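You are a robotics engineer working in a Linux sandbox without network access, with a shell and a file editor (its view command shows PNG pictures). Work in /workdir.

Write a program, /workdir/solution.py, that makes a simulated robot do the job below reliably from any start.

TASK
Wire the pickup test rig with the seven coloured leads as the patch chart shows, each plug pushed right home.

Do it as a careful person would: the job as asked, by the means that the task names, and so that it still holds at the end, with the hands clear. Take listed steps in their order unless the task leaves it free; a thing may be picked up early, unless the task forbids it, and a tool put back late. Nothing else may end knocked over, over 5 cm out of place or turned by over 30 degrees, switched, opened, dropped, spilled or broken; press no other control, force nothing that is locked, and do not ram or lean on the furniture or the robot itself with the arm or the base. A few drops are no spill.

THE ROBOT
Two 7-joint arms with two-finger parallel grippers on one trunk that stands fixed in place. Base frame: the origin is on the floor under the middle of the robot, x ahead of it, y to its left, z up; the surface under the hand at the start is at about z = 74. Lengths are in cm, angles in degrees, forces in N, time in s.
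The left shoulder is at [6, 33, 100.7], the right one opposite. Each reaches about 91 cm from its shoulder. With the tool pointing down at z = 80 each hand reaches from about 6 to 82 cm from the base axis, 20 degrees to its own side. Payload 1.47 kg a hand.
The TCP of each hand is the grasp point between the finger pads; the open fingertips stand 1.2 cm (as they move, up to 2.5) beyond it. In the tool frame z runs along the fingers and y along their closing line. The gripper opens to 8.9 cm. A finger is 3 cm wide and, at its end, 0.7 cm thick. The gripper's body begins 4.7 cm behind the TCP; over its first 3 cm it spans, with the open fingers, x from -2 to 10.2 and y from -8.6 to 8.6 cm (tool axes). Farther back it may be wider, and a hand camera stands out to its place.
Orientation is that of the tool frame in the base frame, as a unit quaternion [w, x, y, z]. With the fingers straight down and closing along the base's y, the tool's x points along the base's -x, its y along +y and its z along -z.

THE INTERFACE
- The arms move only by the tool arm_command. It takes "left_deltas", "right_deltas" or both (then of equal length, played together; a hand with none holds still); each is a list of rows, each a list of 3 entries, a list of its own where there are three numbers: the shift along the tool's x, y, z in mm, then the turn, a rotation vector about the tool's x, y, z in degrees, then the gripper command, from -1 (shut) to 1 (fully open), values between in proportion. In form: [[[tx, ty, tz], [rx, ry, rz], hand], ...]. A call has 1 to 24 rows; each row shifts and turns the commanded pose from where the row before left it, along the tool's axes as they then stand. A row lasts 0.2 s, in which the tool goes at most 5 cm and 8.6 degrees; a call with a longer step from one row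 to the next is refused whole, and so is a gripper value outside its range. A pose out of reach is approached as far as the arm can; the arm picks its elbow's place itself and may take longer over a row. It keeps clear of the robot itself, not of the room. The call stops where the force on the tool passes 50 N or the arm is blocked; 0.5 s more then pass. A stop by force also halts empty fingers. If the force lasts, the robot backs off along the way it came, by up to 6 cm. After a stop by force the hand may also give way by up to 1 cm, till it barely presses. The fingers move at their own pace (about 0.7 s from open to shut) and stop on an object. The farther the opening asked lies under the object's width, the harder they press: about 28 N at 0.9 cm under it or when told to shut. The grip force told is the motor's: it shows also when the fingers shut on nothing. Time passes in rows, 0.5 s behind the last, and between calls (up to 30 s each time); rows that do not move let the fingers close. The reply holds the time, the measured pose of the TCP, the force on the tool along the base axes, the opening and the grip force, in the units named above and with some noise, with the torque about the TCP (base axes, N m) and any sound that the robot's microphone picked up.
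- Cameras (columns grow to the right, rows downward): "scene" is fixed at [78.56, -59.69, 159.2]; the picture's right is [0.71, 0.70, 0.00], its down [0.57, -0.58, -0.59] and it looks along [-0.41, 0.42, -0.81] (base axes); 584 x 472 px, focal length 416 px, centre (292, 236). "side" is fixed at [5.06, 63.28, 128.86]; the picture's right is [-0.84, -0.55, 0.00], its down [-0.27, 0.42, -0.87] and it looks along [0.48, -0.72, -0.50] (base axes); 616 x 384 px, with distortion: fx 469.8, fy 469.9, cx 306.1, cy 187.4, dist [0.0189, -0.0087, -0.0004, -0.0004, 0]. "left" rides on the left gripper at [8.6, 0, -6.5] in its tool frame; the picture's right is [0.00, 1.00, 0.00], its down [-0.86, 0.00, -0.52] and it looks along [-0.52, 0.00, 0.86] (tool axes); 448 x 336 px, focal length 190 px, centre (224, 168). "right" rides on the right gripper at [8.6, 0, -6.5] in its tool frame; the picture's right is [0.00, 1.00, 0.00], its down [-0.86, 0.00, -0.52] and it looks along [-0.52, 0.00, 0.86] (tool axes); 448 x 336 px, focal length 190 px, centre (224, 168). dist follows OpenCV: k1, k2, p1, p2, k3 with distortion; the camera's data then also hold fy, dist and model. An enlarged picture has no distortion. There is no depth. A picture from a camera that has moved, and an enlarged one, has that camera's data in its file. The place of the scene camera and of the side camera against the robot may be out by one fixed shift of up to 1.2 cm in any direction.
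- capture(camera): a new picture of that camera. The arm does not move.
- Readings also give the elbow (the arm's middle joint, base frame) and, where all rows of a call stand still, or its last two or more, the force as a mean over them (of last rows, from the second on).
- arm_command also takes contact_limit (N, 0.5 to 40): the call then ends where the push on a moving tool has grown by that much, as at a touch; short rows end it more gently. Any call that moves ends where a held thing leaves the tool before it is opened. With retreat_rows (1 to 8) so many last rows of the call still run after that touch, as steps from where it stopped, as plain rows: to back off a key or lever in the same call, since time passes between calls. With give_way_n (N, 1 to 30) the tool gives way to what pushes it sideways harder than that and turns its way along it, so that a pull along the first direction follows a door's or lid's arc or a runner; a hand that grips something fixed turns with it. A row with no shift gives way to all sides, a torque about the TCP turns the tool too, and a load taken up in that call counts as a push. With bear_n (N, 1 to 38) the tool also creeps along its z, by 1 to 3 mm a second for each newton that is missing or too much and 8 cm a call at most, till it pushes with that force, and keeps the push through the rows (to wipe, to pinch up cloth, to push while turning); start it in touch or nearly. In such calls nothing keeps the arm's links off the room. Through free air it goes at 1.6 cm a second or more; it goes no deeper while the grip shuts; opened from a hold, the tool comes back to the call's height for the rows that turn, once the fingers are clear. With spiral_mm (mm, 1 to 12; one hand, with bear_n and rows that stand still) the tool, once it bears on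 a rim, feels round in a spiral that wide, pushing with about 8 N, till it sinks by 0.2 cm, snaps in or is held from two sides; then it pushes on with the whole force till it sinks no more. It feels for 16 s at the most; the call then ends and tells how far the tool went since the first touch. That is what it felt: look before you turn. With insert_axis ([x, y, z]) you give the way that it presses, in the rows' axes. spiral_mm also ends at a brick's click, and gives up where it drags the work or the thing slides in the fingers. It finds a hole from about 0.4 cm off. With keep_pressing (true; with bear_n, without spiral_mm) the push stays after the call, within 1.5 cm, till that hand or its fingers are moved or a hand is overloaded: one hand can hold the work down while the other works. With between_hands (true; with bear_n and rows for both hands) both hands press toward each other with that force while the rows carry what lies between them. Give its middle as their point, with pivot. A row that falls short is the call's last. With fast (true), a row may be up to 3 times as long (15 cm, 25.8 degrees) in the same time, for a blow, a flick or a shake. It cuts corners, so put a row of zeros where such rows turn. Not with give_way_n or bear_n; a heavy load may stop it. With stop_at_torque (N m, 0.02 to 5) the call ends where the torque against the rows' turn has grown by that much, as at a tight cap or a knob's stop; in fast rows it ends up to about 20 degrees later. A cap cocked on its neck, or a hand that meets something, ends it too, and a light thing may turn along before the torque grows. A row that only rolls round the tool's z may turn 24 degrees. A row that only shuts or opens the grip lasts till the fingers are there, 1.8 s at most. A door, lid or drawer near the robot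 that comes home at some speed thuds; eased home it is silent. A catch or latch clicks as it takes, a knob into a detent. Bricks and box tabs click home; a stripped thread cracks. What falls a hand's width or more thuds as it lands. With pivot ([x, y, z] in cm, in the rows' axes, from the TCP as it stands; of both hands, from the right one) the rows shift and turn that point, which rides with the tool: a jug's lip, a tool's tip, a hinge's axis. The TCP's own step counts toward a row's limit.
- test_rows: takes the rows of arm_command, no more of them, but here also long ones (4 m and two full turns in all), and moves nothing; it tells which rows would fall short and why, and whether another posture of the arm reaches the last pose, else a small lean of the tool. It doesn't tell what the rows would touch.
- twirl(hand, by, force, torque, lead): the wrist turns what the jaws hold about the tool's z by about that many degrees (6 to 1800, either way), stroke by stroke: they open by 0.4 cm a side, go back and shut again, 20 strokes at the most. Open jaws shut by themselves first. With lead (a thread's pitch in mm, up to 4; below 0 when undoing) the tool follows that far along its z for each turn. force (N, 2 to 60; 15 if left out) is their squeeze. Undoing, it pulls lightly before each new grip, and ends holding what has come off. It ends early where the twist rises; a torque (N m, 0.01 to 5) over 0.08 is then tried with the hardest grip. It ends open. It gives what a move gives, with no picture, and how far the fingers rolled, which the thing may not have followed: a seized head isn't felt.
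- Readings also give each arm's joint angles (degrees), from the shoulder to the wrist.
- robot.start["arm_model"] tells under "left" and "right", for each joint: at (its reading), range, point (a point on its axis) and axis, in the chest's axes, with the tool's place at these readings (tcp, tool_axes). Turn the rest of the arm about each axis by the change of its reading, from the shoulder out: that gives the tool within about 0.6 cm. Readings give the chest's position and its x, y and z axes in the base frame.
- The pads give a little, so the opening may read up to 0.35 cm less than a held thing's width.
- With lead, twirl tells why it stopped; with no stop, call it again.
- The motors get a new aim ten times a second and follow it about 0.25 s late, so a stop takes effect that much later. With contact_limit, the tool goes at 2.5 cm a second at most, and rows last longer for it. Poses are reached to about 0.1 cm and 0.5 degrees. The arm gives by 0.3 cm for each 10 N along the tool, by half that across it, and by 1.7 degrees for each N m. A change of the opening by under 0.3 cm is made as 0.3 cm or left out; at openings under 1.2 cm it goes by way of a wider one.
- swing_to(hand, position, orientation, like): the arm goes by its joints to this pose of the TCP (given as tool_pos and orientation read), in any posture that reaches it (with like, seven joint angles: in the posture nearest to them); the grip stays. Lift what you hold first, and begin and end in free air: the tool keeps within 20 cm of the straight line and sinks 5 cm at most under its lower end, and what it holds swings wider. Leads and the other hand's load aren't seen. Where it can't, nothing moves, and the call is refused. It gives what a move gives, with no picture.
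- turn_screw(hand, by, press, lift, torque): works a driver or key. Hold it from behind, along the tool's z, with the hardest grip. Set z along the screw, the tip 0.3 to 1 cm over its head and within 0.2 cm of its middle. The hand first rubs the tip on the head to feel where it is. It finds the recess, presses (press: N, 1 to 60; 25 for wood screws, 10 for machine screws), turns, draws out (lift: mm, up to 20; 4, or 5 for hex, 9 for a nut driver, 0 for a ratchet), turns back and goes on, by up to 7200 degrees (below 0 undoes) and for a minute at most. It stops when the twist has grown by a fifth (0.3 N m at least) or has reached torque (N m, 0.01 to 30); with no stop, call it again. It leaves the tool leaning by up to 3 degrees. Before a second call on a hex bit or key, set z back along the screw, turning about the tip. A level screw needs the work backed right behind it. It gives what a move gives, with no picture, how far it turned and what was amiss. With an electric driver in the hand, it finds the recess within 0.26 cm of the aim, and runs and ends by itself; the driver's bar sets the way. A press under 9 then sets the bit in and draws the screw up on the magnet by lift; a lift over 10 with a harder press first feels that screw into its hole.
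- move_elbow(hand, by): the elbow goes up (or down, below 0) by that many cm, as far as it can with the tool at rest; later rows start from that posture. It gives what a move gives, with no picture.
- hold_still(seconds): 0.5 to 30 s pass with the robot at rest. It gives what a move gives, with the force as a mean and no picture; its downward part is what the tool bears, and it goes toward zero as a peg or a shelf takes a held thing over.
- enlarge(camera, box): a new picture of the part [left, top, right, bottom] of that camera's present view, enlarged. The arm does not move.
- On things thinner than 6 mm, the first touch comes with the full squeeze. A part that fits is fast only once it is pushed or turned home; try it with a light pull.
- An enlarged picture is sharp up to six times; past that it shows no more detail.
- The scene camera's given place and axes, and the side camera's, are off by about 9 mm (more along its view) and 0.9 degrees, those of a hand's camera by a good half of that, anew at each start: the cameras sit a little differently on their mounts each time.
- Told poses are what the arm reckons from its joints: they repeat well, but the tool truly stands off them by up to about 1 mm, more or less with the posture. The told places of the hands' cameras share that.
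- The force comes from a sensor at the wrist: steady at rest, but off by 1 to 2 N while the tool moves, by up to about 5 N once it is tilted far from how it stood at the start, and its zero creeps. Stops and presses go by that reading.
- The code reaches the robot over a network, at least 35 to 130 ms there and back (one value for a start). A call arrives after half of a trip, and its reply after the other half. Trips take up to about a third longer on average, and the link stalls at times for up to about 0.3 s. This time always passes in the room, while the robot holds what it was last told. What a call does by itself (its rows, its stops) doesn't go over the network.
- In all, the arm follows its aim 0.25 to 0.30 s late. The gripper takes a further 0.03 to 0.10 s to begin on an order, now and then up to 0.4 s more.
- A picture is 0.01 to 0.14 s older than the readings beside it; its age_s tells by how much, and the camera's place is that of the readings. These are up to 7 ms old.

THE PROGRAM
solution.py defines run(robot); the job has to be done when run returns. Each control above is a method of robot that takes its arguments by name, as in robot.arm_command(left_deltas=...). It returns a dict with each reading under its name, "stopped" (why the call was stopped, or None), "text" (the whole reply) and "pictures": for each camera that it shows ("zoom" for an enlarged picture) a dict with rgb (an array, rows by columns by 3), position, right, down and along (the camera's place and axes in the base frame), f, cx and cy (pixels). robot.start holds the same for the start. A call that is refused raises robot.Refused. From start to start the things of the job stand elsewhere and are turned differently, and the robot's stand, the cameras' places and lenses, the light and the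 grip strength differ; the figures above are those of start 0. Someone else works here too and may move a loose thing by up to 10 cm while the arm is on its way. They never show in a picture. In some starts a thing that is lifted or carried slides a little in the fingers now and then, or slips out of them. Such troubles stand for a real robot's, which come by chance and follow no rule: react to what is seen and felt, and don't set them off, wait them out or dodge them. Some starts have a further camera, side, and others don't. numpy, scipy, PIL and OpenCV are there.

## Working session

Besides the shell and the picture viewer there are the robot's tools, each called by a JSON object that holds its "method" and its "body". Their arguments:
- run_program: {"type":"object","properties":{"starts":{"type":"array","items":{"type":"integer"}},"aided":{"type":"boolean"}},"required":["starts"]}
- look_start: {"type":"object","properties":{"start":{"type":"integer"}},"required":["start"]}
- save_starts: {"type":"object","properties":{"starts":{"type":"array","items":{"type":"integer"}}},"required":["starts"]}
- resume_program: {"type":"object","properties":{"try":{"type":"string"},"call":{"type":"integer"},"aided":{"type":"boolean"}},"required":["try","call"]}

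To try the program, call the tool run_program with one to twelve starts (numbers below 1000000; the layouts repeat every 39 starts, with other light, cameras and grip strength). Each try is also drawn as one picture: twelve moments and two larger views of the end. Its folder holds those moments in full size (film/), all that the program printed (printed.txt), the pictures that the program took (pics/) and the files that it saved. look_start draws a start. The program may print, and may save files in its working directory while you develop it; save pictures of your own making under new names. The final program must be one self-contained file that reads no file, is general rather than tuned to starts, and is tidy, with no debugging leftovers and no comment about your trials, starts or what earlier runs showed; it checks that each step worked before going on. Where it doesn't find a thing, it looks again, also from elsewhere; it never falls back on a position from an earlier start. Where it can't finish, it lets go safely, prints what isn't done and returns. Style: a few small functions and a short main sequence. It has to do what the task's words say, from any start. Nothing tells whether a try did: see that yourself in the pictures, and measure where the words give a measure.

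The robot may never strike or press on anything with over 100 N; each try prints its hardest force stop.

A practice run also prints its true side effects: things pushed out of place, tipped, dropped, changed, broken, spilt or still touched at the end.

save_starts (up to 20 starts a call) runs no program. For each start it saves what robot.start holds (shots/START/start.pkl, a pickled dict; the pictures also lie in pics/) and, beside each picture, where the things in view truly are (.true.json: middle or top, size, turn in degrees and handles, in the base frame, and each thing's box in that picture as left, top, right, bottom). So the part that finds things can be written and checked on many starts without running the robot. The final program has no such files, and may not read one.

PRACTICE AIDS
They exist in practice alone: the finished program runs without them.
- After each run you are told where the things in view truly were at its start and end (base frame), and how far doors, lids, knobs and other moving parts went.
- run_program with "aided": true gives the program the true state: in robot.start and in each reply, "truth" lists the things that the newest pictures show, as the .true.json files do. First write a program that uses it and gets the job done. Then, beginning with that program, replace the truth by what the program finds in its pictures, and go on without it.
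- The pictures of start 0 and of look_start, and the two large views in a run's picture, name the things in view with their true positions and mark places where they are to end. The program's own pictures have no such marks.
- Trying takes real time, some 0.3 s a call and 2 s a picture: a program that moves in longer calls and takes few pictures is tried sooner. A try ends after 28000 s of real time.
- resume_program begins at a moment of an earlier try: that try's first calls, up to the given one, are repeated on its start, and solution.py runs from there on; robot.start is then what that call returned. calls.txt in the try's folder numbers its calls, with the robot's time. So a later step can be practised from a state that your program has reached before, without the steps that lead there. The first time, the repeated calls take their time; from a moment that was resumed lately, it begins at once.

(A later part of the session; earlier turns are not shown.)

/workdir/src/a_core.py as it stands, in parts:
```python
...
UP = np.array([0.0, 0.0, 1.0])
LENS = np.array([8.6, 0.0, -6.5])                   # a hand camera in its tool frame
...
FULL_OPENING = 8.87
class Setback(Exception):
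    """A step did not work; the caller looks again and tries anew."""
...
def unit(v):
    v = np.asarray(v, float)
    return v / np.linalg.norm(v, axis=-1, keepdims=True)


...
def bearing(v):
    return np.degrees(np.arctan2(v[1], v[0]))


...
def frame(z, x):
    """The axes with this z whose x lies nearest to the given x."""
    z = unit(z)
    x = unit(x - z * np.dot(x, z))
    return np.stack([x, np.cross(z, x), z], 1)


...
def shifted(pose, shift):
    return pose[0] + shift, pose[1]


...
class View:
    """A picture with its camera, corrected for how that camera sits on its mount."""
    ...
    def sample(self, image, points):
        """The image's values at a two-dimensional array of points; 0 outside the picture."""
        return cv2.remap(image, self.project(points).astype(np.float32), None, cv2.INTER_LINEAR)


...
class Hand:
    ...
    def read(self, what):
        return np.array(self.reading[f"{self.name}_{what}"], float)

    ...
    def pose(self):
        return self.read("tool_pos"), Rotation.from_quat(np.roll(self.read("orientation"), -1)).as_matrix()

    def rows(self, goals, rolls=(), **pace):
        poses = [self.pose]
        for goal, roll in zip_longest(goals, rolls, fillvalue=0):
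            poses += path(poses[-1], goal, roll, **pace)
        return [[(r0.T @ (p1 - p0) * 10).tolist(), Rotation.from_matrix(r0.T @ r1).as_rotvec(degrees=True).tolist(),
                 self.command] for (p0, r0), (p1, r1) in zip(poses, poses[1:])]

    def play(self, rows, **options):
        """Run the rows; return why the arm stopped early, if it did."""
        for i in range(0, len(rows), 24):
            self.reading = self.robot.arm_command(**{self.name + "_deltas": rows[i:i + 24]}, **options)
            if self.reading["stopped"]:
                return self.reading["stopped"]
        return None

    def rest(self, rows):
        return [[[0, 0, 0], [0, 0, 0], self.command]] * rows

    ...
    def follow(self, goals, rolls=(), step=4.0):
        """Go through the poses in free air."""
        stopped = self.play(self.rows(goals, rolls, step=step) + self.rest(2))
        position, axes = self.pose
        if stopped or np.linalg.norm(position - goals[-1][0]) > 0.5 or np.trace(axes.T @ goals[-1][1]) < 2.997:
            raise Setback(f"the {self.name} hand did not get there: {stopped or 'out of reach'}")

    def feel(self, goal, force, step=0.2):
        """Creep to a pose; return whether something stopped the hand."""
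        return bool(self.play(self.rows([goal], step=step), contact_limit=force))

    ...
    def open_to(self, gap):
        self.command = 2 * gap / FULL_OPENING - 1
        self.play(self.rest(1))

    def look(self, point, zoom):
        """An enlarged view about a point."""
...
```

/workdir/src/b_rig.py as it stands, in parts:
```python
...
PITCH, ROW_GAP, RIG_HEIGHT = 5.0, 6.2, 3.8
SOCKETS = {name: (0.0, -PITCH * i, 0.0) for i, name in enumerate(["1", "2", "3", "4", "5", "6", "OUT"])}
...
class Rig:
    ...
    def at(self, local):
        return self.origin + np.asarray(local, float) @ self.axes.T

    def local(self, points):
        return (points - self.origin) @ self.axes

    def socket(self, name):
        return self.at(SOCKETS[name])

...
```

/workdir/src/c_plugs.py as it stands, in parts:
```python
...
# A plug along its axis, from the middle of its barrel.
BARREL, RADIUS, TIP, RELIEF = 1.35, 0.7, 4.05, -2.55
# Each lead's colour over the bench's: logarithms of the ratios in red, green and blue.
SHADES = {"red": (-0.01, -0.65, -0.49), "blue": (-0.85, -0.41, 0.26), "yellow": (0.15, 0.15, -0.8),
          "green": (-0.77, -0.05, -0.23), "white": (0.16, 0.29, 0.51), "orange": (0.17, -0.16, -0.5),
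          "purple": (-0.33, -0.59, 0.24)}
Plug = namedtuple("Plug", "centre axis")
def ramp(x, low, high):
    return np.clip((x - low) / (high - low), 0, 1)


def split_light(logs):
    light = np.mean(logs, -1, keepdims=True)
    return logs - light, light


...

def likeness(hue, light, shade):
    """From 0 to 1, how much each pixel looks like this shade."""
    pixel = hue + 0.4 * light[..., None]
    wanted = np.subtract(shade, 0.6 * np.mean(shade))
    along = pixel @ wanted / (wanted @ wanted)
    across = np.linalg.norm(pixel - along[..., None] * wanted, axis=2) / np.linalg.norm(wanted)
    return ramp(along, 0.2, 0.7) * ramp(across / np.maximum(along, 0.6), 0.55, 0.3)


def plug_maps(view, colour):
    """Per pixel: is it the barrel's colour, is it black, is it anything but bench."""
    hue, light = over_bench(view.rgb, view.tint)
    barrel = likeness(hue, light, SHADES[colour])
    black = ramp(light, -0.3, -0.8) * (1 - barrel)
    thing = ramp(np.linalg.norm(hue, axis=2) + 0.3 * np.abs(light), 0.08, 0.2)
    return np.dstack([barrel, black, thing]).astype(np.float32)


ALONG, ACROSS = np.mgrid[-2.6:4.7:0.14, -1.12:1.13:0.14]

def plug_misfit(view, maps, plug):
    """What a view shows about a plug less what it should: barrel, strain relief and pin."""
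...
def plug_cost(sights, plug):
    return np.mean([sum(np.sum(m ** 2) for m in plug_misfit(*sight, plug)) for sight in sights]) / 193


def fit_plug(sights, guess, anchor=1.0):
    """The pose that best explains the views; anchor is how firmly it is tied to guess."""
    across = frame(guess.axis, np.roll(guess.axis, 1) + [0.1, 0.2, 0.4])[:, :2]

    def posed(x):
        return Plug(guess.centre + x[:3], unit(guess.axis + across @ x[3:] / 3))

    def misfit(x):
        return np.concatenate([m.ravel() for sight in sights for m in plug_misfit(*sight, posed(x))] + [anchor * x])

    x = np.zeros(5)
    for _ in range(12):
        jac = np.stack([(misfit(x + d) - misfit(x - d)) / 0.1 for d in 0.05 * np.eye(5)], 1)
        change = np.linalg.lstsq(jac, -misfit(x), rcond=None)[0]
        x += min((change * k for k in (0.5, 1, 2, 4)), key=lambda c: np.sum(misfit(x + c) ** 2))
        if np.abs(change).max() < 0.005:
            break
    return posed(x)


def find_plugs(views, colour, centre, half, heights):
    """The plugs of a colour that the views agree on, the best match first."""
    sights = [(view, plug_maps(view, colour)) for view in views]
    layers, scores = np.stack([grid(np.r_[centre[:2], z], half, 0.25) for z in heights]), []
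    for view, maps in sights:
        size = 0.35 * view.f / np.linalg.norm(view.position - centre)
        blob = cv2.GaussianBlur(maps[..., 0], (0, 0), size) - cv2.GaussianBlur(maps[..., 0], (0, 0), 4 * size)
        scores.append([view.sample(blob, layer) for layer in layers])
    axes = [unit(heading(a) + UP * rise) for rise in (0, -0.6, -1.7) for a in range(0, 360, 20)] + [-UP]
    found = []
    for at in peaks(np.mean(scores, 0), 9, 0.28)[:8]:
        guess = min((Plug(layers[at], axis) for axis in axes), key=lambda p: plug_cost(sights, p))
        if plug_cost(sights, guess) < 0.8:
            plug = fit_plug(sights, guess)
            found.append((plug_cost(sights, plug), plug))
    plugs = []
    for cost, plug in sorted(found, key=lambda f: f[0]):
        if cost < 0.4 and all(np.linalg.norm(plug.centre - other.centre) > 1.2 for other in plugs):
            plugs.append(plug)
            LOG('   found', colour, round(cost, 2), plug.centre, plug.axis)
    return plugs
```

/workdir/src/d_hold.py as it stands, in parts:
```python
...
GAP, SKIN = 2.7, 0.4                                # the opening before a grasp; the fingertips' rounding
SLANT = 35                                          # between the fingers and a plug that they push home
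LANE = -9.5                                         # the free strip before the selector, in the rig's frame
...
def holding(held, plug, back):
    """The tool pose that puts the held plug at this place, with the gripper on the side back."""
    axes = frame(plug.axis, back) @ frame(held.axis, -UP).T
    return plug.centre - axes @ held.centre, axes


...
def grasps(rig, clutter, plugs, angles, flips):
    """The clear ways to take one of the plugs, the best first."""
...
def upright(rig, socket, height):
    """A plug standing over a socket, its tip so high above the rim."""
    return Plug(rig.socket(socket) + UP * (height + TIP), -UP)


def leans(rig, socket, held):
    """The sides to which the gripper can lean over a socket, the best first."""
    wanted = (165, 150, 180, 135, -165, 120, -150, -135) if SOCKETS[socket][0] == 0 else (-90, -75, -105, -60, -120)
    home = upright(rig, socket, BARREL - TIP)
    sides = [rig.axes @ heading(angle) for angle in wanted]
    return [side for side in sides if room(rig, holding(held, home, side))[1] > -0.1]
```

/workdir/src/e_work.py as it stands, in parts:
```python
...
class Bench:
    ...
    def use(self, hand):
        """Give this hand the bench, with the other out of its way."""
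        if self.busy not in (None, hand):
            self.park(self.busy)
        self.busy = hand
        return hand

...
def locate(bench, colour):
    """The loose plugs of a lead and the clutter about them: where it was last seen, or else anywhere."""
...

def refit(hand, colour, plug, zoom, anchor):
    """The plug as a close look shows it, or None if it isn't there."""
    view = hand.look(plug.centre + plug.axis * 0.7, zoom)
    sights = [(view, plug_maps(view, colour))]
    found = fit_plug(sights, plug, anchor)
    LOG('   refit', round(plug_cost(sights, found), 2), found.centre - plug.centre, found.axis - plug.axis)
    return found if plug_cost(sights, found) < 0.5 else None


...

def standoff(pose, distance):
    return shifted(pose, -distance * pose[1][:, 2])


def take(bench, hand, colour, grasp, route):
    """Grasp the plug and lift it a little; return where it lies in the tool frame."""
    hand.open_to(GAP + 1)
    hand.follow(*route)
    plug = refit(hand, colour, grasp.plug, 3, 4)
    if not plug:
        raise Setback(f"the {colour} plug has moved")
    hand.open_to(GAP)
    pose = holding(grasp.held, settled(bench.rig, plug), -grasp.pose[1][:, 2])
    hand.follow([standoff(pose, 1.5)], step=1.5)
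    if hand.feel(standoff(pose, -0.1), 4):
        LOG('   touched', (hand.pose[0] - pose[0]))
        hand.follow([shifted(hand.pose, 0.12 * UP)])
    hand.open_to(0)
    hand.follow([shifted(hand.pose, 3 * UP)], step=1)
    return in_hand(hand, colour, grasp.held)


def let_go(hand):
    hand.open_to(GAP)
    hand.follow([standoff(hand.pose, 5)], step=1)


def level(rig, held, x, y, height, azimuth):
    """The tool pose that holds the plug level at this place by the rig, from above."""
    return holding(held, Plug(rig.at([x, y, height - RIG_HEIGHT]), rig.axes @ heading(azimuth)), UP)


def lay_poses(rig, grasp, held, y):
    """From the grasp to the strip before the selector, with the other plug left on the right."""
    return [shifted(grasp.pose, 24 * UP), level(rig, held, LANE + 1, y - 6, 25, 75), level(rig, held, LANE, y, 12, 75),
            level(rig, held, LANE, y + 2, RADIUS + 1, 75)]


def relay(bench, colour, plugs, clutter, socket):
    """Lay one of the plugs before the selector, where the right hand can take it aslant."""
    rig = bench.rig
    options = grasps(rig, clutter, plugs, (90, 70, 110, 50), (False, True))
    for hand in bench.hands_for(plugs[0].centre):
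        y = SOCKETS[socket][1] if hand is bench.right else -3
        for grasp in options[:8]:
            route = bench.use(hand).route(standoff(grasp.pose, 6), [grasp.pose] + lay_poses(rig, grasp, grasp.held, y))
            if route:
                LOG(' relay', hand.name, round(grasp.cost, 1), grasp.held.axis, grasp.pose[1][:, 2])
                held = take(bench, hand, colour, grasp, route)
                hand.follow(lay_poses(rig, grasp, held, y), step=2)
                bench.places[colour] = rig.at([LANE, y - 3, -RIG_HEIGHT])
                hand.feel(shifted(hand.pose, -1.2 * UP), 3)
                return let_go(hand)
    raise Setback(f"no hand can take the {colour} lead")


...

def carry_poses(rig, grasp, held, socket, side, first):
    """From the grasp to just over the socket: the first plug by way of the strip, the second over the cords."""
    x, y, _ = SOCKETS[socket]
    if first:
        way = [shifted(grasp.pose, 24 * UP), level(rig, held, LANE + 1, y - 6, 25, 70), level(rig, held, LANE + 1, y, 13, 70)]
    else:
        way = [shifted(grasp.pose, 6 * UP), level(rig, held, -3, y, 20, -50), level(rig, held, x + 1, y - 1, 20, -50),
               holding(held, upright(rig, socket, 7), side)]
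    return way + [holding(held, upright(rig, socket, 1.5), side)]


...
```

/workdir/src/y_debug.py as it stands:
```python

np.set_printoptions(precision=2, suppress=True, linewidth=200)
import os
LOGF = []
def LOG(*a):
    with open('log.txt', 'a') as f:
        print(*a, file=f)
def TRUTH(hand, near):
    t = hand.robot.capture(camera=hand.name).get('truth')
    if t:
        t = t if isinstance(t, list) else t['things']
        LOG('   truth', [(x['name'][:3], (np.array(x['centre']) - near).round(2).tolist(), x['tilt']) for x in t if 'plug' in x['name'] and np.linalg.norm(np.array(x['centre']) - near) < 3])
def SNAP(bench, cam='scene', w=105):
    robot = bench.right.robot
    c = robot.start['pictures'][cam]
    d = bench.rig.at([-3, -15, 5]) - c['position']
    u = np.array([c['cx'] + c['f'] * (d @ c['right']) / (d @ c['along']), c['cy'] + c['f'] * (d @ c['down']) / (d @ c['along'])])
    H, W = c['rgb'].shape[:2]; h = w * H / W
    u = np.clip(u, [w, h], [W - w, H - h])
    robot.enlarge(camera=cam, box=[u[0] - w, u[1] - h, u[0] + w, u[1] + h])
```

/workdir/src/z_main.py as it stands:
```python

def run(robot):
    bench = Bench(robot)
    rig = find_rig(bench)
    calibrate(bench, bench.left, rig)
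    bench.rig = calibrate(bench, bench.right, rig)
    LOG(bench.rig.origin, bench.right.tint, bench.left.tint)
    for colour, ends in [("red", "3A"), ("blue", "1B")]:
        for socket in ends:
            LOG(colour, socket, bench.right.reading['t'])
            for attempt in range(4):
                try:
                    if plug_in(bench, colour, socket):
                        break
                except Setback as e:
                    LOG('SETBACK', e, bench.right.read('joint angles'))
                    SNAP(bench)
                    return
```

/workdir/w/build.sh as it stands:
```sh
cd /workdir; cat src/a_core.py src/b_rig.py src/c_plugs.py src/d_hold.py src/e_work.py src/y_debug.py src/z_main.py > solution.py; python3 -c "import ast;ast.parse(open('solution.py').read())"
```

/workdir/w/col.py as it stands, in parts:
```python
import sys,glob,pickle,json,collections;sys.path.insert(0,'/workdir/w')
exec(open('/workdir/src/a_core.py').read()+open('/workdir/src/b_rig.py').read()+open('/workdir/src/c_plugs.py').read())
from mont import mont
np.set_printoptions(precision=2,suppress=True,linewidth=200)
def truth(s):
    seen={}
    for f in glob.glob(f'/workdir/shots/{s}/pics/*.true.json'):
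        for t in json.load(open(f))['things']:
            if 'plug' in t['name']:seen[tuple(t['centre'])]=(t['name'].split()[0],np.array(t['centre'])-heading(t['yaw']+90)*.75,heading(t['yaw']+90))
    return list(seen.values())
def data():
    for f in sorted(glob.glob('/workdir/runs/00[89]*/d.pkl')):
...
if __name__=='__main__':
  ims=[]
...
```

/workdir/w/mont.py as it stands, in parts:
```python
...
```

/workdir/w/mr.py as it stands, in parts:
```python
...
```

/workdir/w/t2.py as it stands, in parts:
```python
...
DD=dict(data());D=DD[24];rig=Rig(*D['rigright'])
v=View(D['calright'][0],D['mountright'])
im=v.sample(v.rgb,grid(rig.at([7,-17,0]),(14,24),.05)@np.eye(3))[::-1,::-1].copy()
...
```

View /workdir/w/m.png

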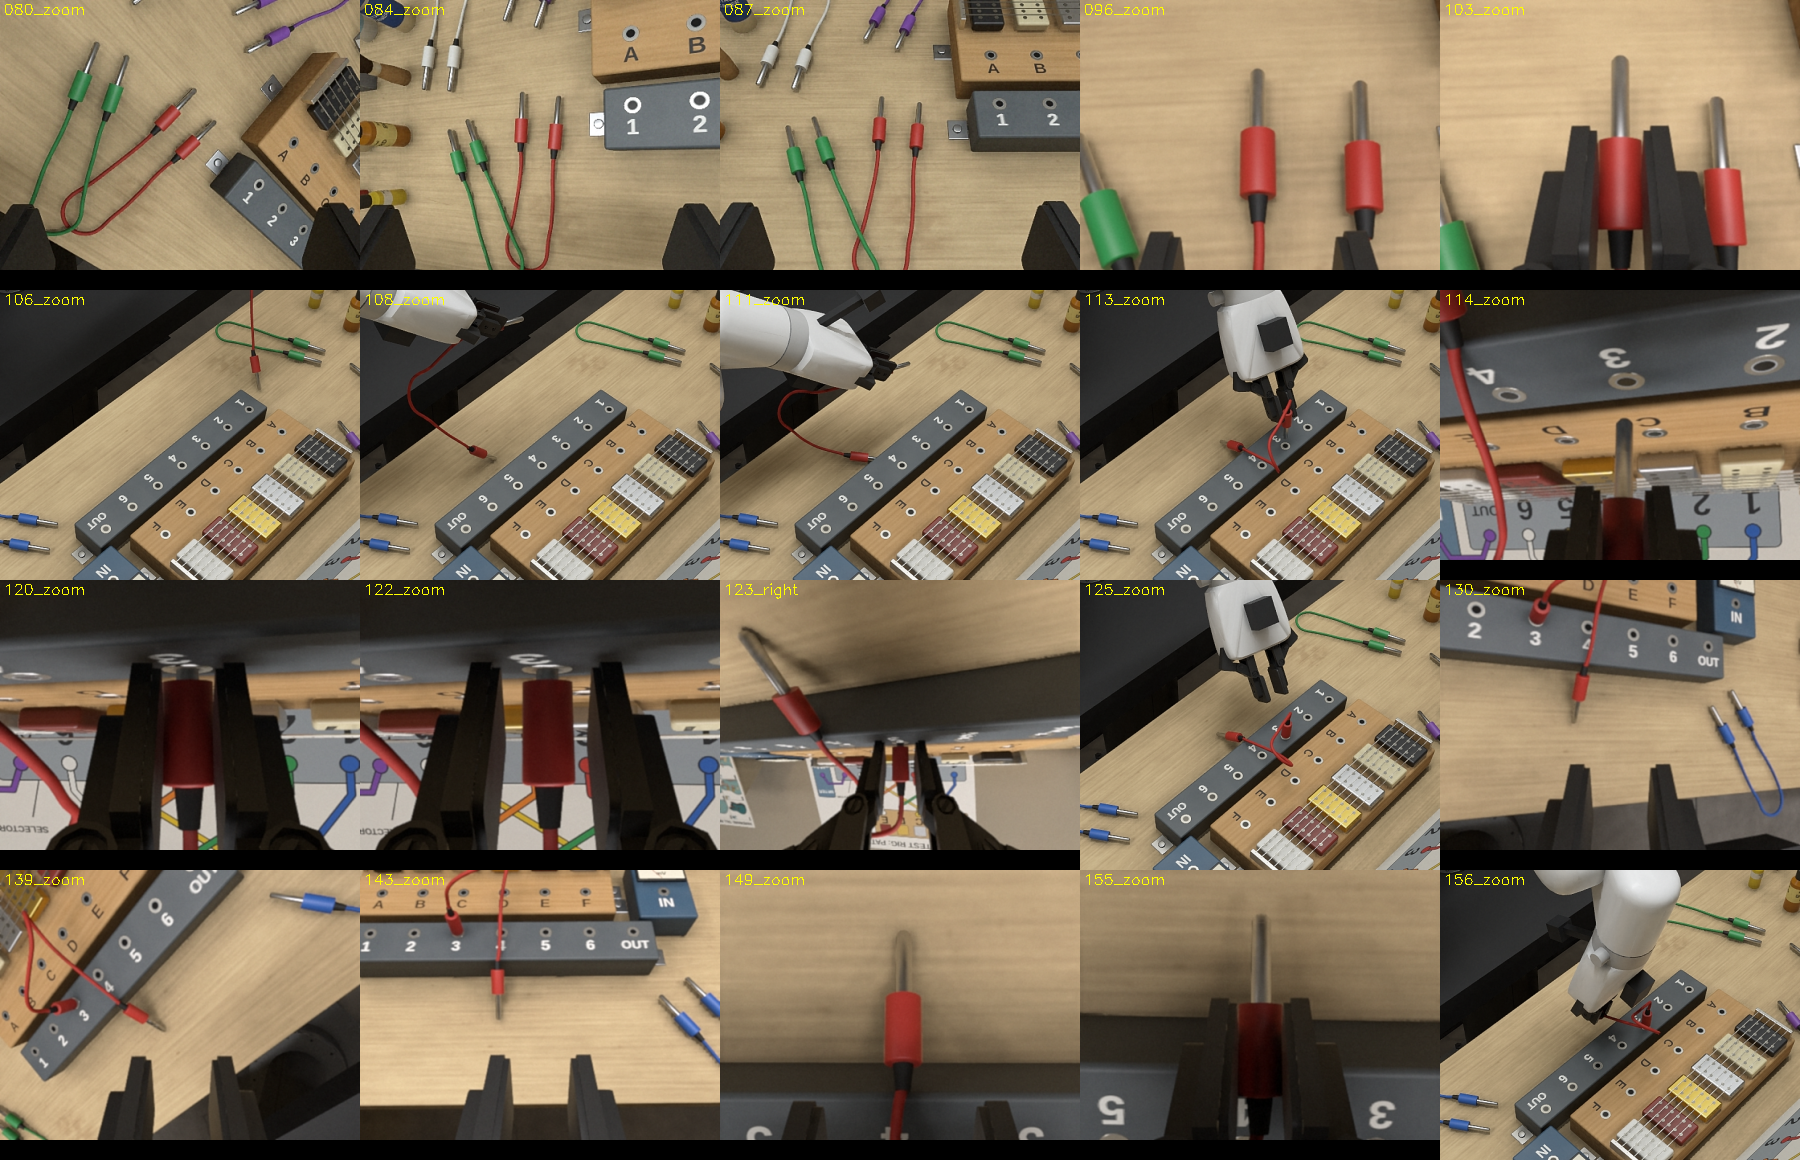

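```bash
cd /workdir && python3 w/mr.py - 3 600 103 114 120 122 149 155; sed -n '95,125p' runs/011_start0/calls.txt | cut -c1-200
```

```text
/workdir/runs/011_start0 6
95 126.0 s enlarge
96 126.1 s enlarge
97 128.9 s arm_command
98 136.3 s arm_command
99 139.1 s arm_command
100 139.2 s enlarge
101 140.3 s arm_command
102 140.3 s enlarge
103 140.5 s capture
104 142.7 s arm_command
105 142.8 s enlarge
106 142.9 s test_rows
107 148.4 s arm_command
108 149.4 s arm_command
109 149.5 s enlarge
110 149.6 s test_rows
111 149.7 s test_rows
112 149.8 s test_rows
113 149.9 s test_rows
114 150.0 s test_rows
115 150.1 s test_rows
116 150.2 s test_rows
117 153.5 s arm_command
118 153.6 s enlarge
119 153.7 s test_rows
120 158.4 s arm_command
121 158.5 s enlarge
122 159.1 s test_rows
123 160.1 s arm_command
124 165.6 s arm_command
125 167.6 s arm_command
```

View /workdir/w/m.png

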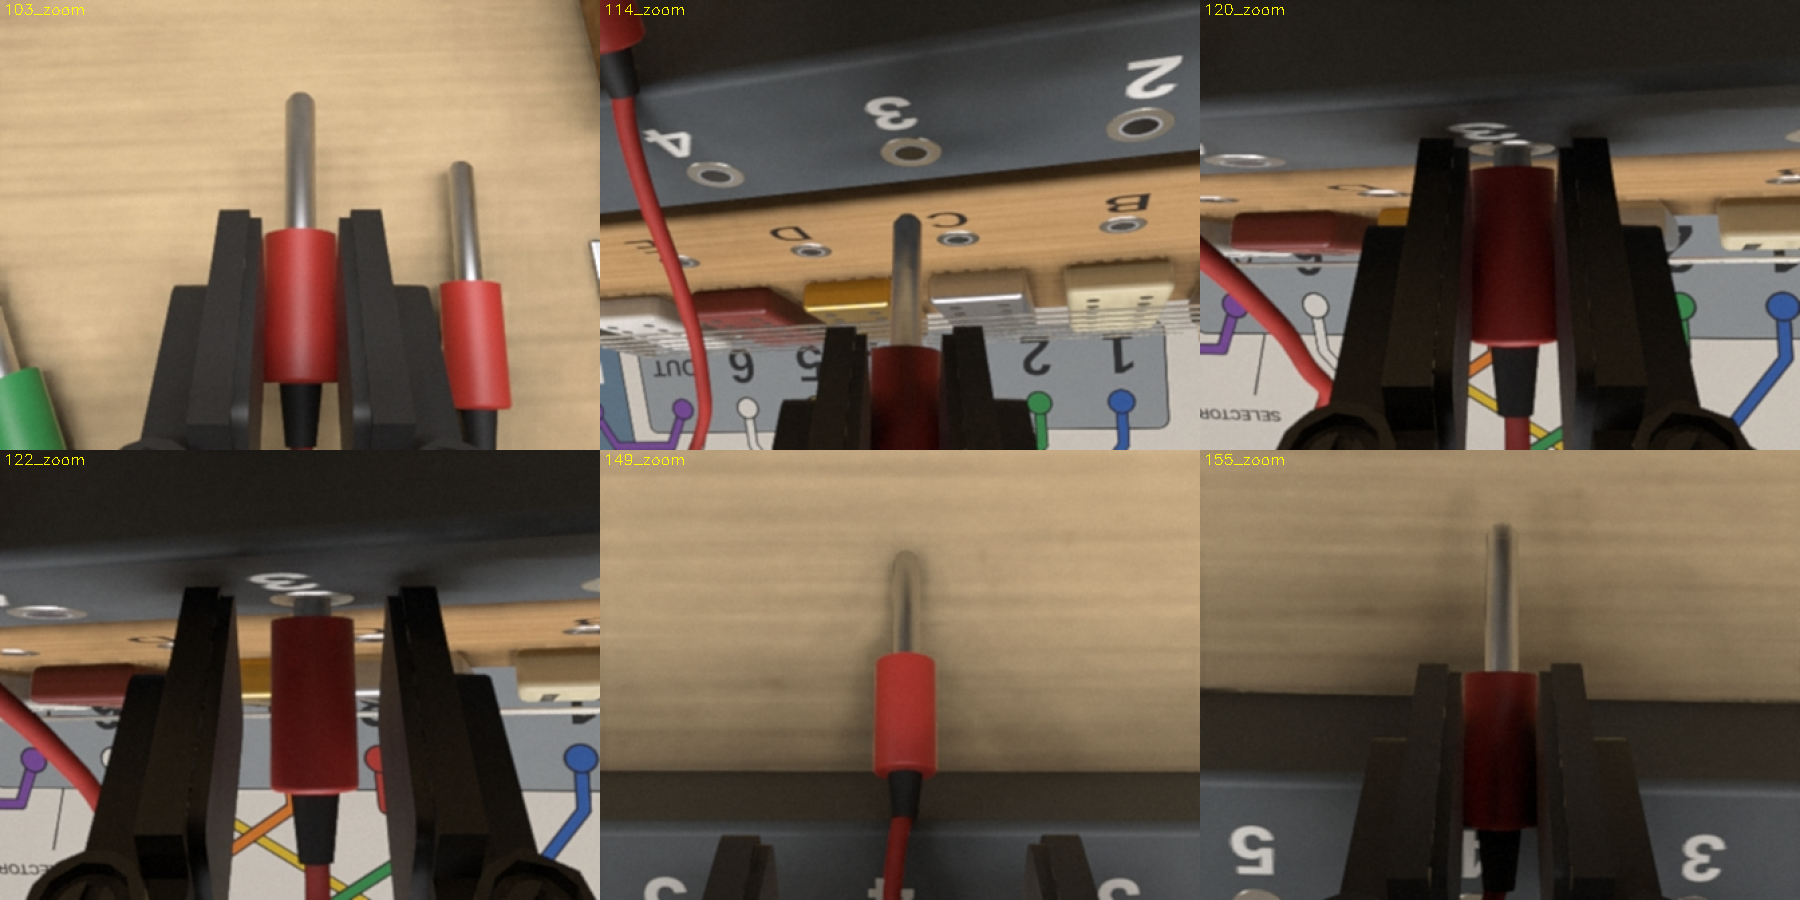

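```bash
cd /workdir && cat > src/z_t2.py <<'E'

def run(robot):
    hand=Hand(robot,'right');S=np.array([42.97,-6.48,77.81]);hand.command=2*2.2/FULL_OPENING-1
    def show(t):LOG(t,hand.pose[0]-S,hand.read('force'),hand.read('finger_gap'),hand.read('finger_force'),hand.reading['stopped'],[k for k in hand.reading if 'sound' in k or 'click' in k or 'heard' in k])
    hand.play(hand.rest(1));show('start')
    p,R=hand.pose
    corner=np.array([1.15,0,2.1])
    hand.follow([shifted(hand.pose,UP*3.5)],step=1)
    hand.follow([(S+UP*(3.1+.4+.4)-R@corner,R)],step=1);hand.look(S+UP*1.5,3)
    hand.open_to(0);show('shut');hand.look(S+UP*1.5,3)
    for k in range(9):
        hand.play(hand.rows([shifted(hand.pose,-UP*.15)],step=.1)+hand.rest(3)) if k==0 else hand.play([[(hand.pose[1].T@(-UP*1.8)).tolist(),[0,0,0],-1]]+hand.rest(3))
        show('push')
        if hand.read('force')[2]>36:break
    LOG(hand.reading['text'])
    hand.look(S+UP*1.5,3);TRUTH(hand,S)
    hand.follow([shifted(hand.pose,UP*.3)],step=1);show('up')
    hand.open_to(2.2);hand.look(S+UP*1.5,3);TRUTH(hand,S)
E
cat src/a_core.py src/b_rig.py src/c_plugs.py src/y_debug.py src/z_t2.py > solution.py
```

```text
(no output)
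```

{"method": "resume_program", "body": {"try": "011_start0", "call": 101, "aided": true}}

```text
start 0: the program ran to its end; ended at 162 s after 21 calls; force stops 0; side effects: none; picture: runs/012_start0/film.png
truly, at the start (base frame, cm): green patch lead middle [30.7, 19.5, 74.4]; green plug middle [39.1, 24.6, 74.7], turned -70.0 degrees; green plug middle [40.3, 21.8, 74.7], turned -67.0 degrees; red patch lead middle [32.6, 14.9, 74.3]; red plug middle [42.6, 15.8, 74.7], turned -93.0 degrees; red plug middle [41.8, 11.8, 74.7], turned -96.0 degrees; white patch lead middle [60.1, 26.1, 74.3]; white plug middle [50.8, 29.5, 74.7], turned 82.0 degrees; white plug middle [50.2, 25.4, 74.7], turned 82.0 degrees; purple patch lead middle [65.8, 11.5, 74.3]; purple plug middle [57.4, 16.9, 74.7], turned 69.0 degrees; purple plug middle [55.9, 12.9, 74.7], turned 69.0 degrees; blue patch lead middle [26.7, -38.1, 74.3]; blue plug middle [33.6, -31.0, 74.7], turned -56.0 degrees; blue plug middle [35.9, -34.5, 74.7], turned -56.0 degrees; orange patch lead middle [38.1, -50.1, 74.3]
truly, at the end (base frame, cm): green patch lead middle [30.7, 19.4, 74.3]; green plug middle [39.2, 24.3, 74.7], turned -72.0 degrees; green plug middle [40.4, 21.4, 74.7], turned -67.0 degrees; red patch lead middle [45.4, -10.7, 82.4]; red plug middle [43.0, -6.3, 78.1], turned 71.0 degrees; red plug middle [36.5, -11.4, 76.0], turned 55.0 degrees; white patch lead middle [60.1, 26.1, 74.3]; white plug middle [50.8, 29.5, 74.7], turned 82.0 degrees; white plug middle [50.2, 25.4, 74.7], turned 82.0 degrees; purple patch lead middle [65.8, 11.5, 74.3]; purple plug middle [57.4, 16.9, 74.7], turned 69.0 degrees; purple plug middle [55.9, 12.9, 74.7], turned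 69.0 degrees; blue patch lead middle [26.7, -38.1, 74.3]; blue plug middle [33.6, -31.0, 74.7], turned -56.0 degrees; blue plug middle [35.9, -34.5, 74.7], turned -56.0 degrees; orange patch lead middle [38.1, -50.1, 74.3]
```

```bash
cd /workdir && cat $(ls -d runs/* | tail -1)/log.txt | cut -c1-260; python3 w/mr.py - 4 450 '-6:'
```

```text
start [-2.15  0.76  2.82] [ 0.8 -0.5 -0.5] 2.18 0.8 None []
shut [-0.41  0.22  6.29] [ 0.9  2.2 -1. ] 0.61 27.3 None []
push [-0.41  0.22  6.29] [-0.1  1.3  4.2] 0.61 26.8 None []
push [-0.36  0.23  6.25] [-0.7  0.4  8.8] 0.61 26.8 None []
push [-0.34  0.25  6.18] [-1.7  0.5 10.1] 0.61 26.5 None []
push [-0.3   0.26  5.97] [-1.6  0.3  9.4] 0.61 27.0 None ['heard']
push [-0.31  0.25  5.92] [-2.2  0.4 13.7] 0.61 27.3 None []
push [-0.31  0.26  5.92] [-2.7 -0.4 17.6] 0.61 26.8 None []
push [-0.27  0.28  5.92] [-4.6 -2.  23.6] 0.61 26.9 None []
push [-0.26  0.3   5.81] [-5.2 -2.5 25.5] 0.65 26.8 None []
push [-0.26  0.31  5.69] [-6.  -2.6 26.4] 0.68 27.4 None []
t: 158.9
left_tool_pos: [34.17, 51.23, 113.06]
left_orientation: [-0.023, 0.959, 0.082, 0.269]
left_force: [-0.8, 0.8, -0.4]
left_mean force: [-0.94, 0.73, -0.3]
left_moment: [-0.1, -0.13, -0.06]
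left_finger_gap: 8.87
left_finger_force: 0.2
left_joint angles: [-114.6, 94.4, 151.7, 133.7, -64.4, 109.4, 34.3]
left_elbow: [-3.99, 60.9, 103.1]
right_tool_pos: [42.71, -6.17, 83.5]
right_orientation: [0.33, 0.123, 0.935, -0.036]
right_force: [-6.0, -2.6, 26.4]
right_mean force: [-5.87, -2.58, 26.61]
right_moment: [-0.03, 0.08, 0.01]
right_finger_gap: 0.68
right_finger_force: 27.4
right_joint angles: [-52.6, -27.8, 97.6, 146.8, -32.7, 12.6, -83.4]
right_elbow: [1.5, -18.5, 126.3]
right joints allow a turn about the tool's z of: [260.0, -110.0]
chest position: [-0.05, -0.01, 100.72]
chest axes: [[1.0, 0.0, 0.0005], [0.0, 1.0, 0.0], [-0.0005, 0.0, 1.0]]
   truth [('red', [0.13, 0.28, 0.29], 1)]
up [-0.27  0.3   5.69] [-3.4 -0.9 17.7] 0.68 27.7 None []
   truth [('red', [0.03, 0.18, 0.29], 1)]
/workdir/runs/012_start0 6
```

View /workdir/w/m.png

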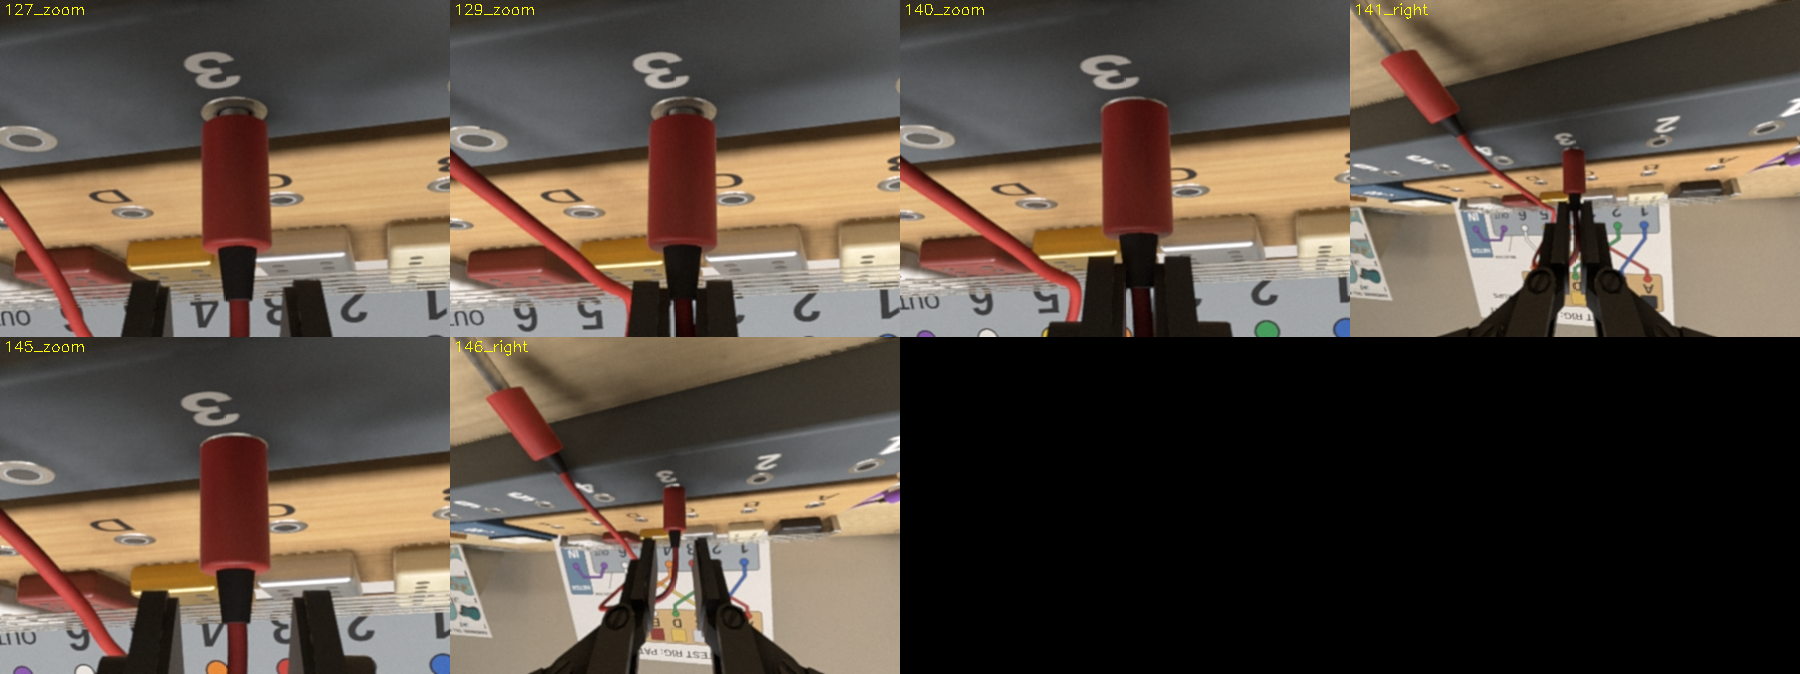

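```bash
cd /workdir && cat runs/011_start0/pics/096_zoom.json; grep -i -r "heard" runs/012_start0/*.txt | head -3; cat > w/t5.py <<'E'
from col import *
D=dict(data())[0]
def load(f,m):
    j=json.load(open(f+'.json'));p={k:np.array(v) if isinstance(v,list) else v for k,v in j.items()};p['rgb']=cv2.imread(f+'.png')[...,::-1].copy();return View(p,m)
ims=[]
for n,c,a in(('096',[41.65,15.74,74.68],[1,-.04,0]),('080',[41.65,15.74,74.68],[1,-.04,0]),('084',[41.65,15.74,74.68],[1,-.04,0])):
    v=load('runs/011_start0/pics/%s_zoom'%n,D['mountright' if n=='096' else 'mountleft']);a=unit(a);c=np.array(c)
    s,t=np.mgrid[-3:5:.008,-1.2:1.2:.008];im=v.sample(v.rgb,c+s[...,None]*a+t[...,None]*np.cross(UP,a)).transpose(1,0,2).copy()
    for x in np.arange(-3,5,.5):cv2.line(im,(int((x+3)/.008),0),(int((x+3)/.008),40),(0,0,255),1);cv2.putText(im,str(x),(int((x+3)/.008),55),0,.4,(0,0,255),1)
    for y in(-.7,0,.7):cv2.line(im,(0,int((y+1.2)/.008)),(999,int((y+1.2)/.008)),(0,255,255),1)
    ims.append(im);print(unit(c-v.position))
cv2.imwrite('w/m.png',np.vstack(ims)[...,::-1])
E
python3 w/t5.py
```

```text
{"position": [34.48, 15.99, 91.14], "right": [-0.0447, -0.999, -0.0052], "down": [-0.9156, 0.0431, -0.3998], "along": [0.3997, -0.0132, -0.9166], "f": 570.2, "cx": 221.8, "cy": 190.5, "age_s": 0.015}runs/012_start0/log.txt:push [-0.3   0.26  5.97] [-1.6  0.3  9.4] 0.61 27.0 None ['heard']
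[ 0.37 -0.01 -0.93]
[ 0.11 -0.35 -0.93]
[ 0.1   0.46 -0.88]
```

View /workdir/w/m.png

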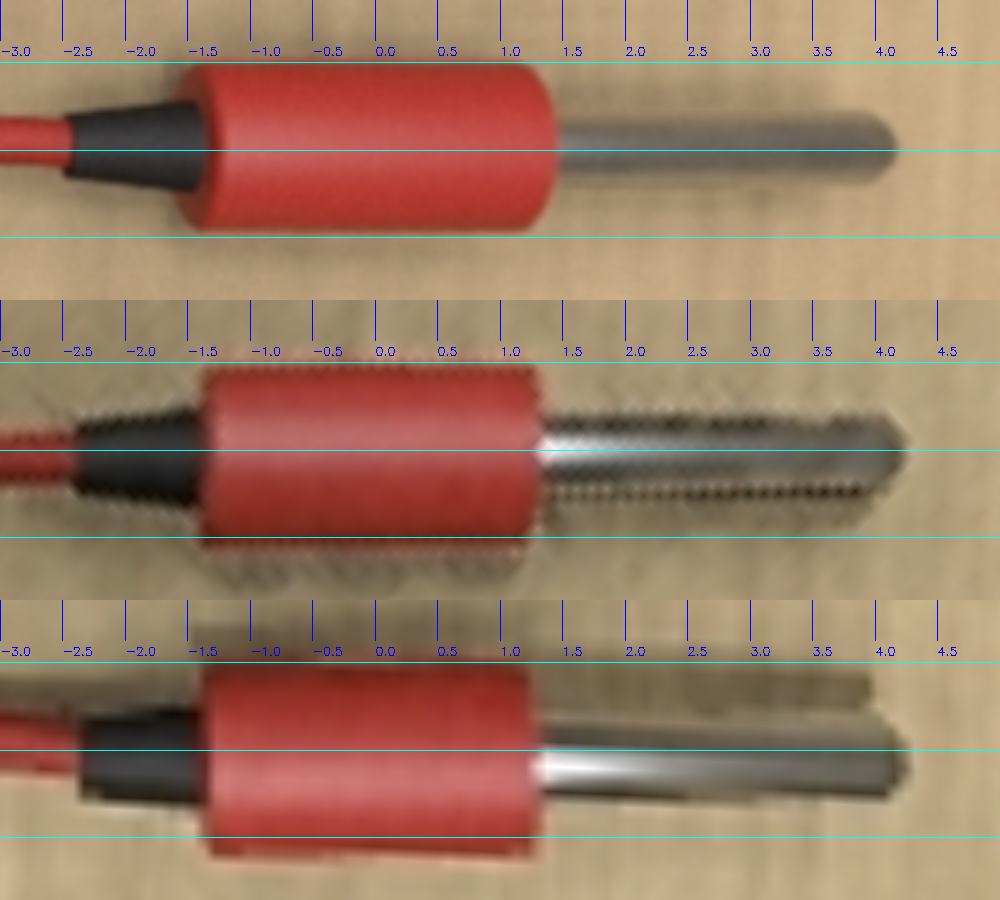

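```bash
cd /workdir && python3 - <<'E'
s=open('src/c_plugs.py').read()
s=s.replace('1.35, 0.7, 4.05, -2.55','1.3, 0.69, 4.3, -2.3').replace('np.mgrid[-2.6:4.7:0.14','np.mgrid[-2.4:5:0.14').replace('/ 193','/ 183')
a=s.index('def likeness');b=s.index('def plug_maps')
s=s[:a]+'''def likeness(hue, light, colour):
    """From 0 to 1, how much each pixel has this colour; only white is told by its lightness too."""
    wanted, lightness = split_light(np.array(SHADES[colour]))
    if colour == "white":
        hue, wanted = hue + 0.4 * light[..., None], wanted + 0.4 * lightness
    along = hue @ wanted / (wanted @ wanted)
    across = np.linalg.norm(hue - along[..., None] * wanted, axis=2) / np.linalg.norm(wanted)
    grey = max(split_light(np.array(SHADES["white"]))[0] @ wanted / (wanted @ wanted), 0) * (colour != "white")
    return (ramp(along, 0.2 + 0.8 * grey, 0.7 + 0.3 * grey) * ramp(across / np.maximum(along, 0.6), 0.5, 0.27)
            * ramp(light, -2.2, -1.7))


'''+s[b:]
s=s.replace('likeness(hue, light, SHADES[colour])','likeness(hue, light, colour)')
a=s.index('def fit_plug');b=s.index('def find_plugs')
s=s[:a]+'''def fit_plug(sights, guess, slides, swings):
    """The pose that best explains the views, shifted from guess along slides and with its axis bent along swings."""
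    def posed(x):
        bend = x[len(slides):] @ swings / 3
        return Plug(guess.centre + x[:len(slides)] @ slides + bend * BARREL / 2, unit(guess.axis + bend))

    def misfit(x):
        return np.concatenate([m.ravel() for sight in sights for m in plug_misfit(*sight, posed(x))] + [x])

    x = np.zeros(len(slides) + len(swings))
    for _ in range(12):
        jac = np.stack([(misfit(x + d) - misfit(x - d)) / 0.1 for d in 0.05 * np.eye(len(x))], 1)
        change = np.linalg.lstsq(jac, -misfit(x), rcond=None)[0]
        x += min((change * k for k in (0.5, 1, 2, 4)), key=lambda c: np.sum(misfit(x + c) ** 2))
        if np.abs(change).max() < 0.005:
            break
    return posed(x)


'''+s[b:]
s=s.replace('plug = fit_plug(sights, guess)','plug = fit_plug(sights, guess, np.eye(3), frame(guess.axis, np.array([0.1, 0.2, 1]))[:, :2].T)')
open('src/c_plugs.py','w').write(s)

s=open('src/e_work.py').read()
a=s.index('def refit');b=s.index('def standoff')
s=s[:a]+'''def refit(hand, colour, plug, zoom, slides, swings):
    """The plug as a close look shows it, or None if it isn't there."""
    view = hand.look(plug.centre + plug.axis, zoom)
    sights = [(view, plug_maps(view, colour))]
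    found = fit_plug(sights, plug, np.array(slides), np.reshape(swings, (-1, 3)))
    LOG('   refit', round(plug_cost(sights, found), 2), (found.centre - plug.centre) @ frame(plug.axis, hand.pose[1][:, 0]), (found.axis - plug.axis) @ frame(plug.axis, hand.pose[1][:, 0]))
    return found if plug_cost(sights, found) < 0.5 else None


def check_grip(hand, colour):
    if abs(hand.read("finger_gap") - 2 * RADIUS) > 0.25:
        raise Setback(f"the {colour} plug is not in the fingers")


def in_hand(hand, colour, held):
    """Where the plug lies in the tool frame, after any slide or swivel between the pads."""
    check_grip(hand, colour)
    position, axes = hand.pose
    axis, across = axes @ held.axis, axes[:, 1]
    plug = refit(hand, colour, Plug(position + axes @ held.centre, axis), 2.4, [axis, across], [np.cross(axis, across)])
    if not plug:
        raise Setback(f"the {colour} plug sits badly in the fingers")
    return Plug((plug.centre - position) @ axes * [1, 0, 1], plug.axis @ axes)


'''+s[b:]
a=s.index('def take(');b=s.index('def let_go')
s=s[:a]+'''def take(bench, hand, colour, grasp, route):
    """Look at the plug once more from close by, grasp it and lift it a little."""
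    hand.open_to(GAP + 1)
    hand.follow(*route)
    axis, sight = grasp.plug.axis, unit(grasp.plug.centre - hand.pose[0] - hand.pose[1] @ LENS)
    plane = frame(UP if axis[2] == 0 else sight, axis)[:, :2].T
    plug = refit(hand, colour, grasp.plug, 3, plane, plane[1:])
    if not plug:
        raise Setback(f"the {colour} plug has moved")
    hand.open_to(GAP)
    pose = holding(grasp.held, plug, -grasp.pose[1][:, 2])
    hand.follow([standoff(pose, 1.5)], step=1.5)
    if hand.feel(pose, 4):
        LOG('   touched', (hand.pose[0] - pose[0]))
        hand.follow([shifted(hand.pose, 0.12 * UP)])
    hand.open_to(0)
    hand.follow([shifted(hand.pose, 2 * UP)], step=1)
    check_grip(hand, colour)


'''+s[b:]
s=s.replace('''                held = take(bench, hand, colour, grasp, route)
                hand.follow(lay_poses(rig, grasp, held, y), step=2)''','''                take(bench, hand, colour, grasp, route)
                hand.follow(lay_poses(rig, grasp, grasp.held, y), step=2)''')
s=s.replace('level(rig, held, LANE + 1, y - 6, 25, 75), level(rig, held, LANE, y, 12, 75)','level(rig, held, LANE, y - 12, 25, 80), level(rig, held, LANE, y, 12, 80)').replace('RADIUS + 1, 75','RADIUS + 1, 80')
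a=s.index('def carry_poses')
s=s[:a]+'''def fetch_poses(rig, grasp, socket, first):
    """From the grasp to a level hold over the strip; a lead's first plug leaves the other trailing on the right."""
    held, y = grasp.held, SOCKETS[socket][1]
    if first:
        return [shifted(grasp.pose, 24 * UP), level(rig, held, LANE, y - 14, 25, 85), level(rig, held, LANE, y, 12, 85)]
    return [shifted(grasp.pose, 4 * UP), level(rig, held, LANE, rig.local(grasp.plug.centre)[1], 13, -90)]


def approach_poses(rig, held, socket, side, first):
    """From the strip to just over the socket; the way to the far row leads over the cords."""
    x, y, _ = SOCKETS[socket]
    over = [] if first else [level(rig, held, -4, y - 1, 20, -60), level(rig, held, x + 1, y - 2, 20, -60)]
    return over + [holding(held, upright(rig, socket, height), side) for height in (5, 0.5)]


def heard(hand):
    return "click" in str(hand.reading.get("heard", ""))


def push_home(bench, colour, socket, held, side):
    rig, hand = bench.rig, bench.right

    def height():
        position, axes = hand.pose
        return (position + axes @ (held.centre + TIP * held.axis) - rig.socket(socket))[2]

    hand.look(rig.socket(socket) + UP * 2, 2.5)
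    p0 = hand.pose[0]
    s = hand.play(hand.rest(2), bear_n=18, spiral_mm=5, insert_axis=held.axis.tolist())
    LOG('   spiral', s[30:80] if s else s, round(height(), 2), (hand.pose[0] - p0) @ frame(UP, side), hand.read('force'), hand.reading.get('heard'))
    depth = -height()
    if depth < 1.3:
        raise Setback('not in')
    hand.look(rig.socket(socket) + UP * 1.5, 3)
    hand.open_to(GAP - 0.5)
    home = upright(rig, socket, BARREL - TIP)
    axes = hand.pose[1]
    centre = hand.pose[0] + axes @ held.centre
    top = np.r_[centre[:2], max(centre[2], home.centre[2]) + BARREL]
    pose = (top + UP * (SKIN + 0.3) - axes @ [1.0, 0, 2.1], axes)
    hand.follow([shifted(hand.pose, UP * (pose[0] - hand.pose[0])[2]), pose], step=1)
    refit(hand, colour, home, 3, [UP, axes[:, 1]], [])
    TRUTH(hand, rig.socket(socket))
    hand.open_to(0)
    p0 = hand.pose[0]
    s = hand.play(hand.rest(10), bear_n=20, insert_axis=(-UP @ axes).tolist())
    LOG('   press', s, hand.pose[0] - p0, hand.read('force'), hand.read('finger_gap'), hand.reading.get('heard'))
    hand.open_to(GAP - 0.5)
    refit(hand, colour, home, 3, [UP, axes[:, 1]], [])
    TRUTH(hand, rig.socket(socket))
    hand.follow([standoff(hand.pose, 5)], step=1)


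def plug_in(bench, colour, socket):
    rig, hand = bench.rig, bench.right
    first = colour not in rig.seated.values()
    plugs, clutter = locate(bench, colour)
    for grasp in [g for g in grasps(rig, clutter, plugs, (SLANT,), (False,)) if g.cost < 6][:5]:
        fetch = fetch_poses(rig, grasp, socket, first)
        for side in leans(rig, socket, grasp.held)[:3]:
            route = bench.use(hand).route(standoff(grasp.pose, 6), [grasp.pose] + fetch + approach_poses(rig, grasp.held, socket, side, first))
            if route:
                LOG(' take', round(grasp.cost, 1), rig.local(grasp.plug.centre), grasp.plug.axis, grasp.pose[1][:, 2], grasp.held.centre, round(bearing(side)))
                take(bench, hand, colour, grasp, route)
                hand.follow(fetch, step=2)
                SNAP(bench)
                held = in_hand(hand, colour, grasp.held)
                for pose in approach_poses(rig, held, socket, side, first):
                    hand.follow([pose], step=2)
                    SNAP(bench)
                push_home(bench, colour, socket, held, side)
                SNAP(bench)
                rig.seated[socket] = colour
                bench.places[colour] = rig.at([LANE + 1, SOCKETS[socket][1] - 9, -RIG_HEIGHT + 2])
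                return True
    relay(bench, colour, plugs, clutter, socket)
    return False
'''
open('src/e_work.py','w').write(s)
E
sed -i 's/\[("red", "3A"), ("blue", "1B")\]/[("red", "3A"), ("blue", "1B"), ("yellow", "5C"), ("green", "2D"), ("white", "6E"), ("orange", "4F"), ("purple", ["OUT", "IN"])]/' src/z_main.py
sh w/build.sh
```

```text
(no output)
```

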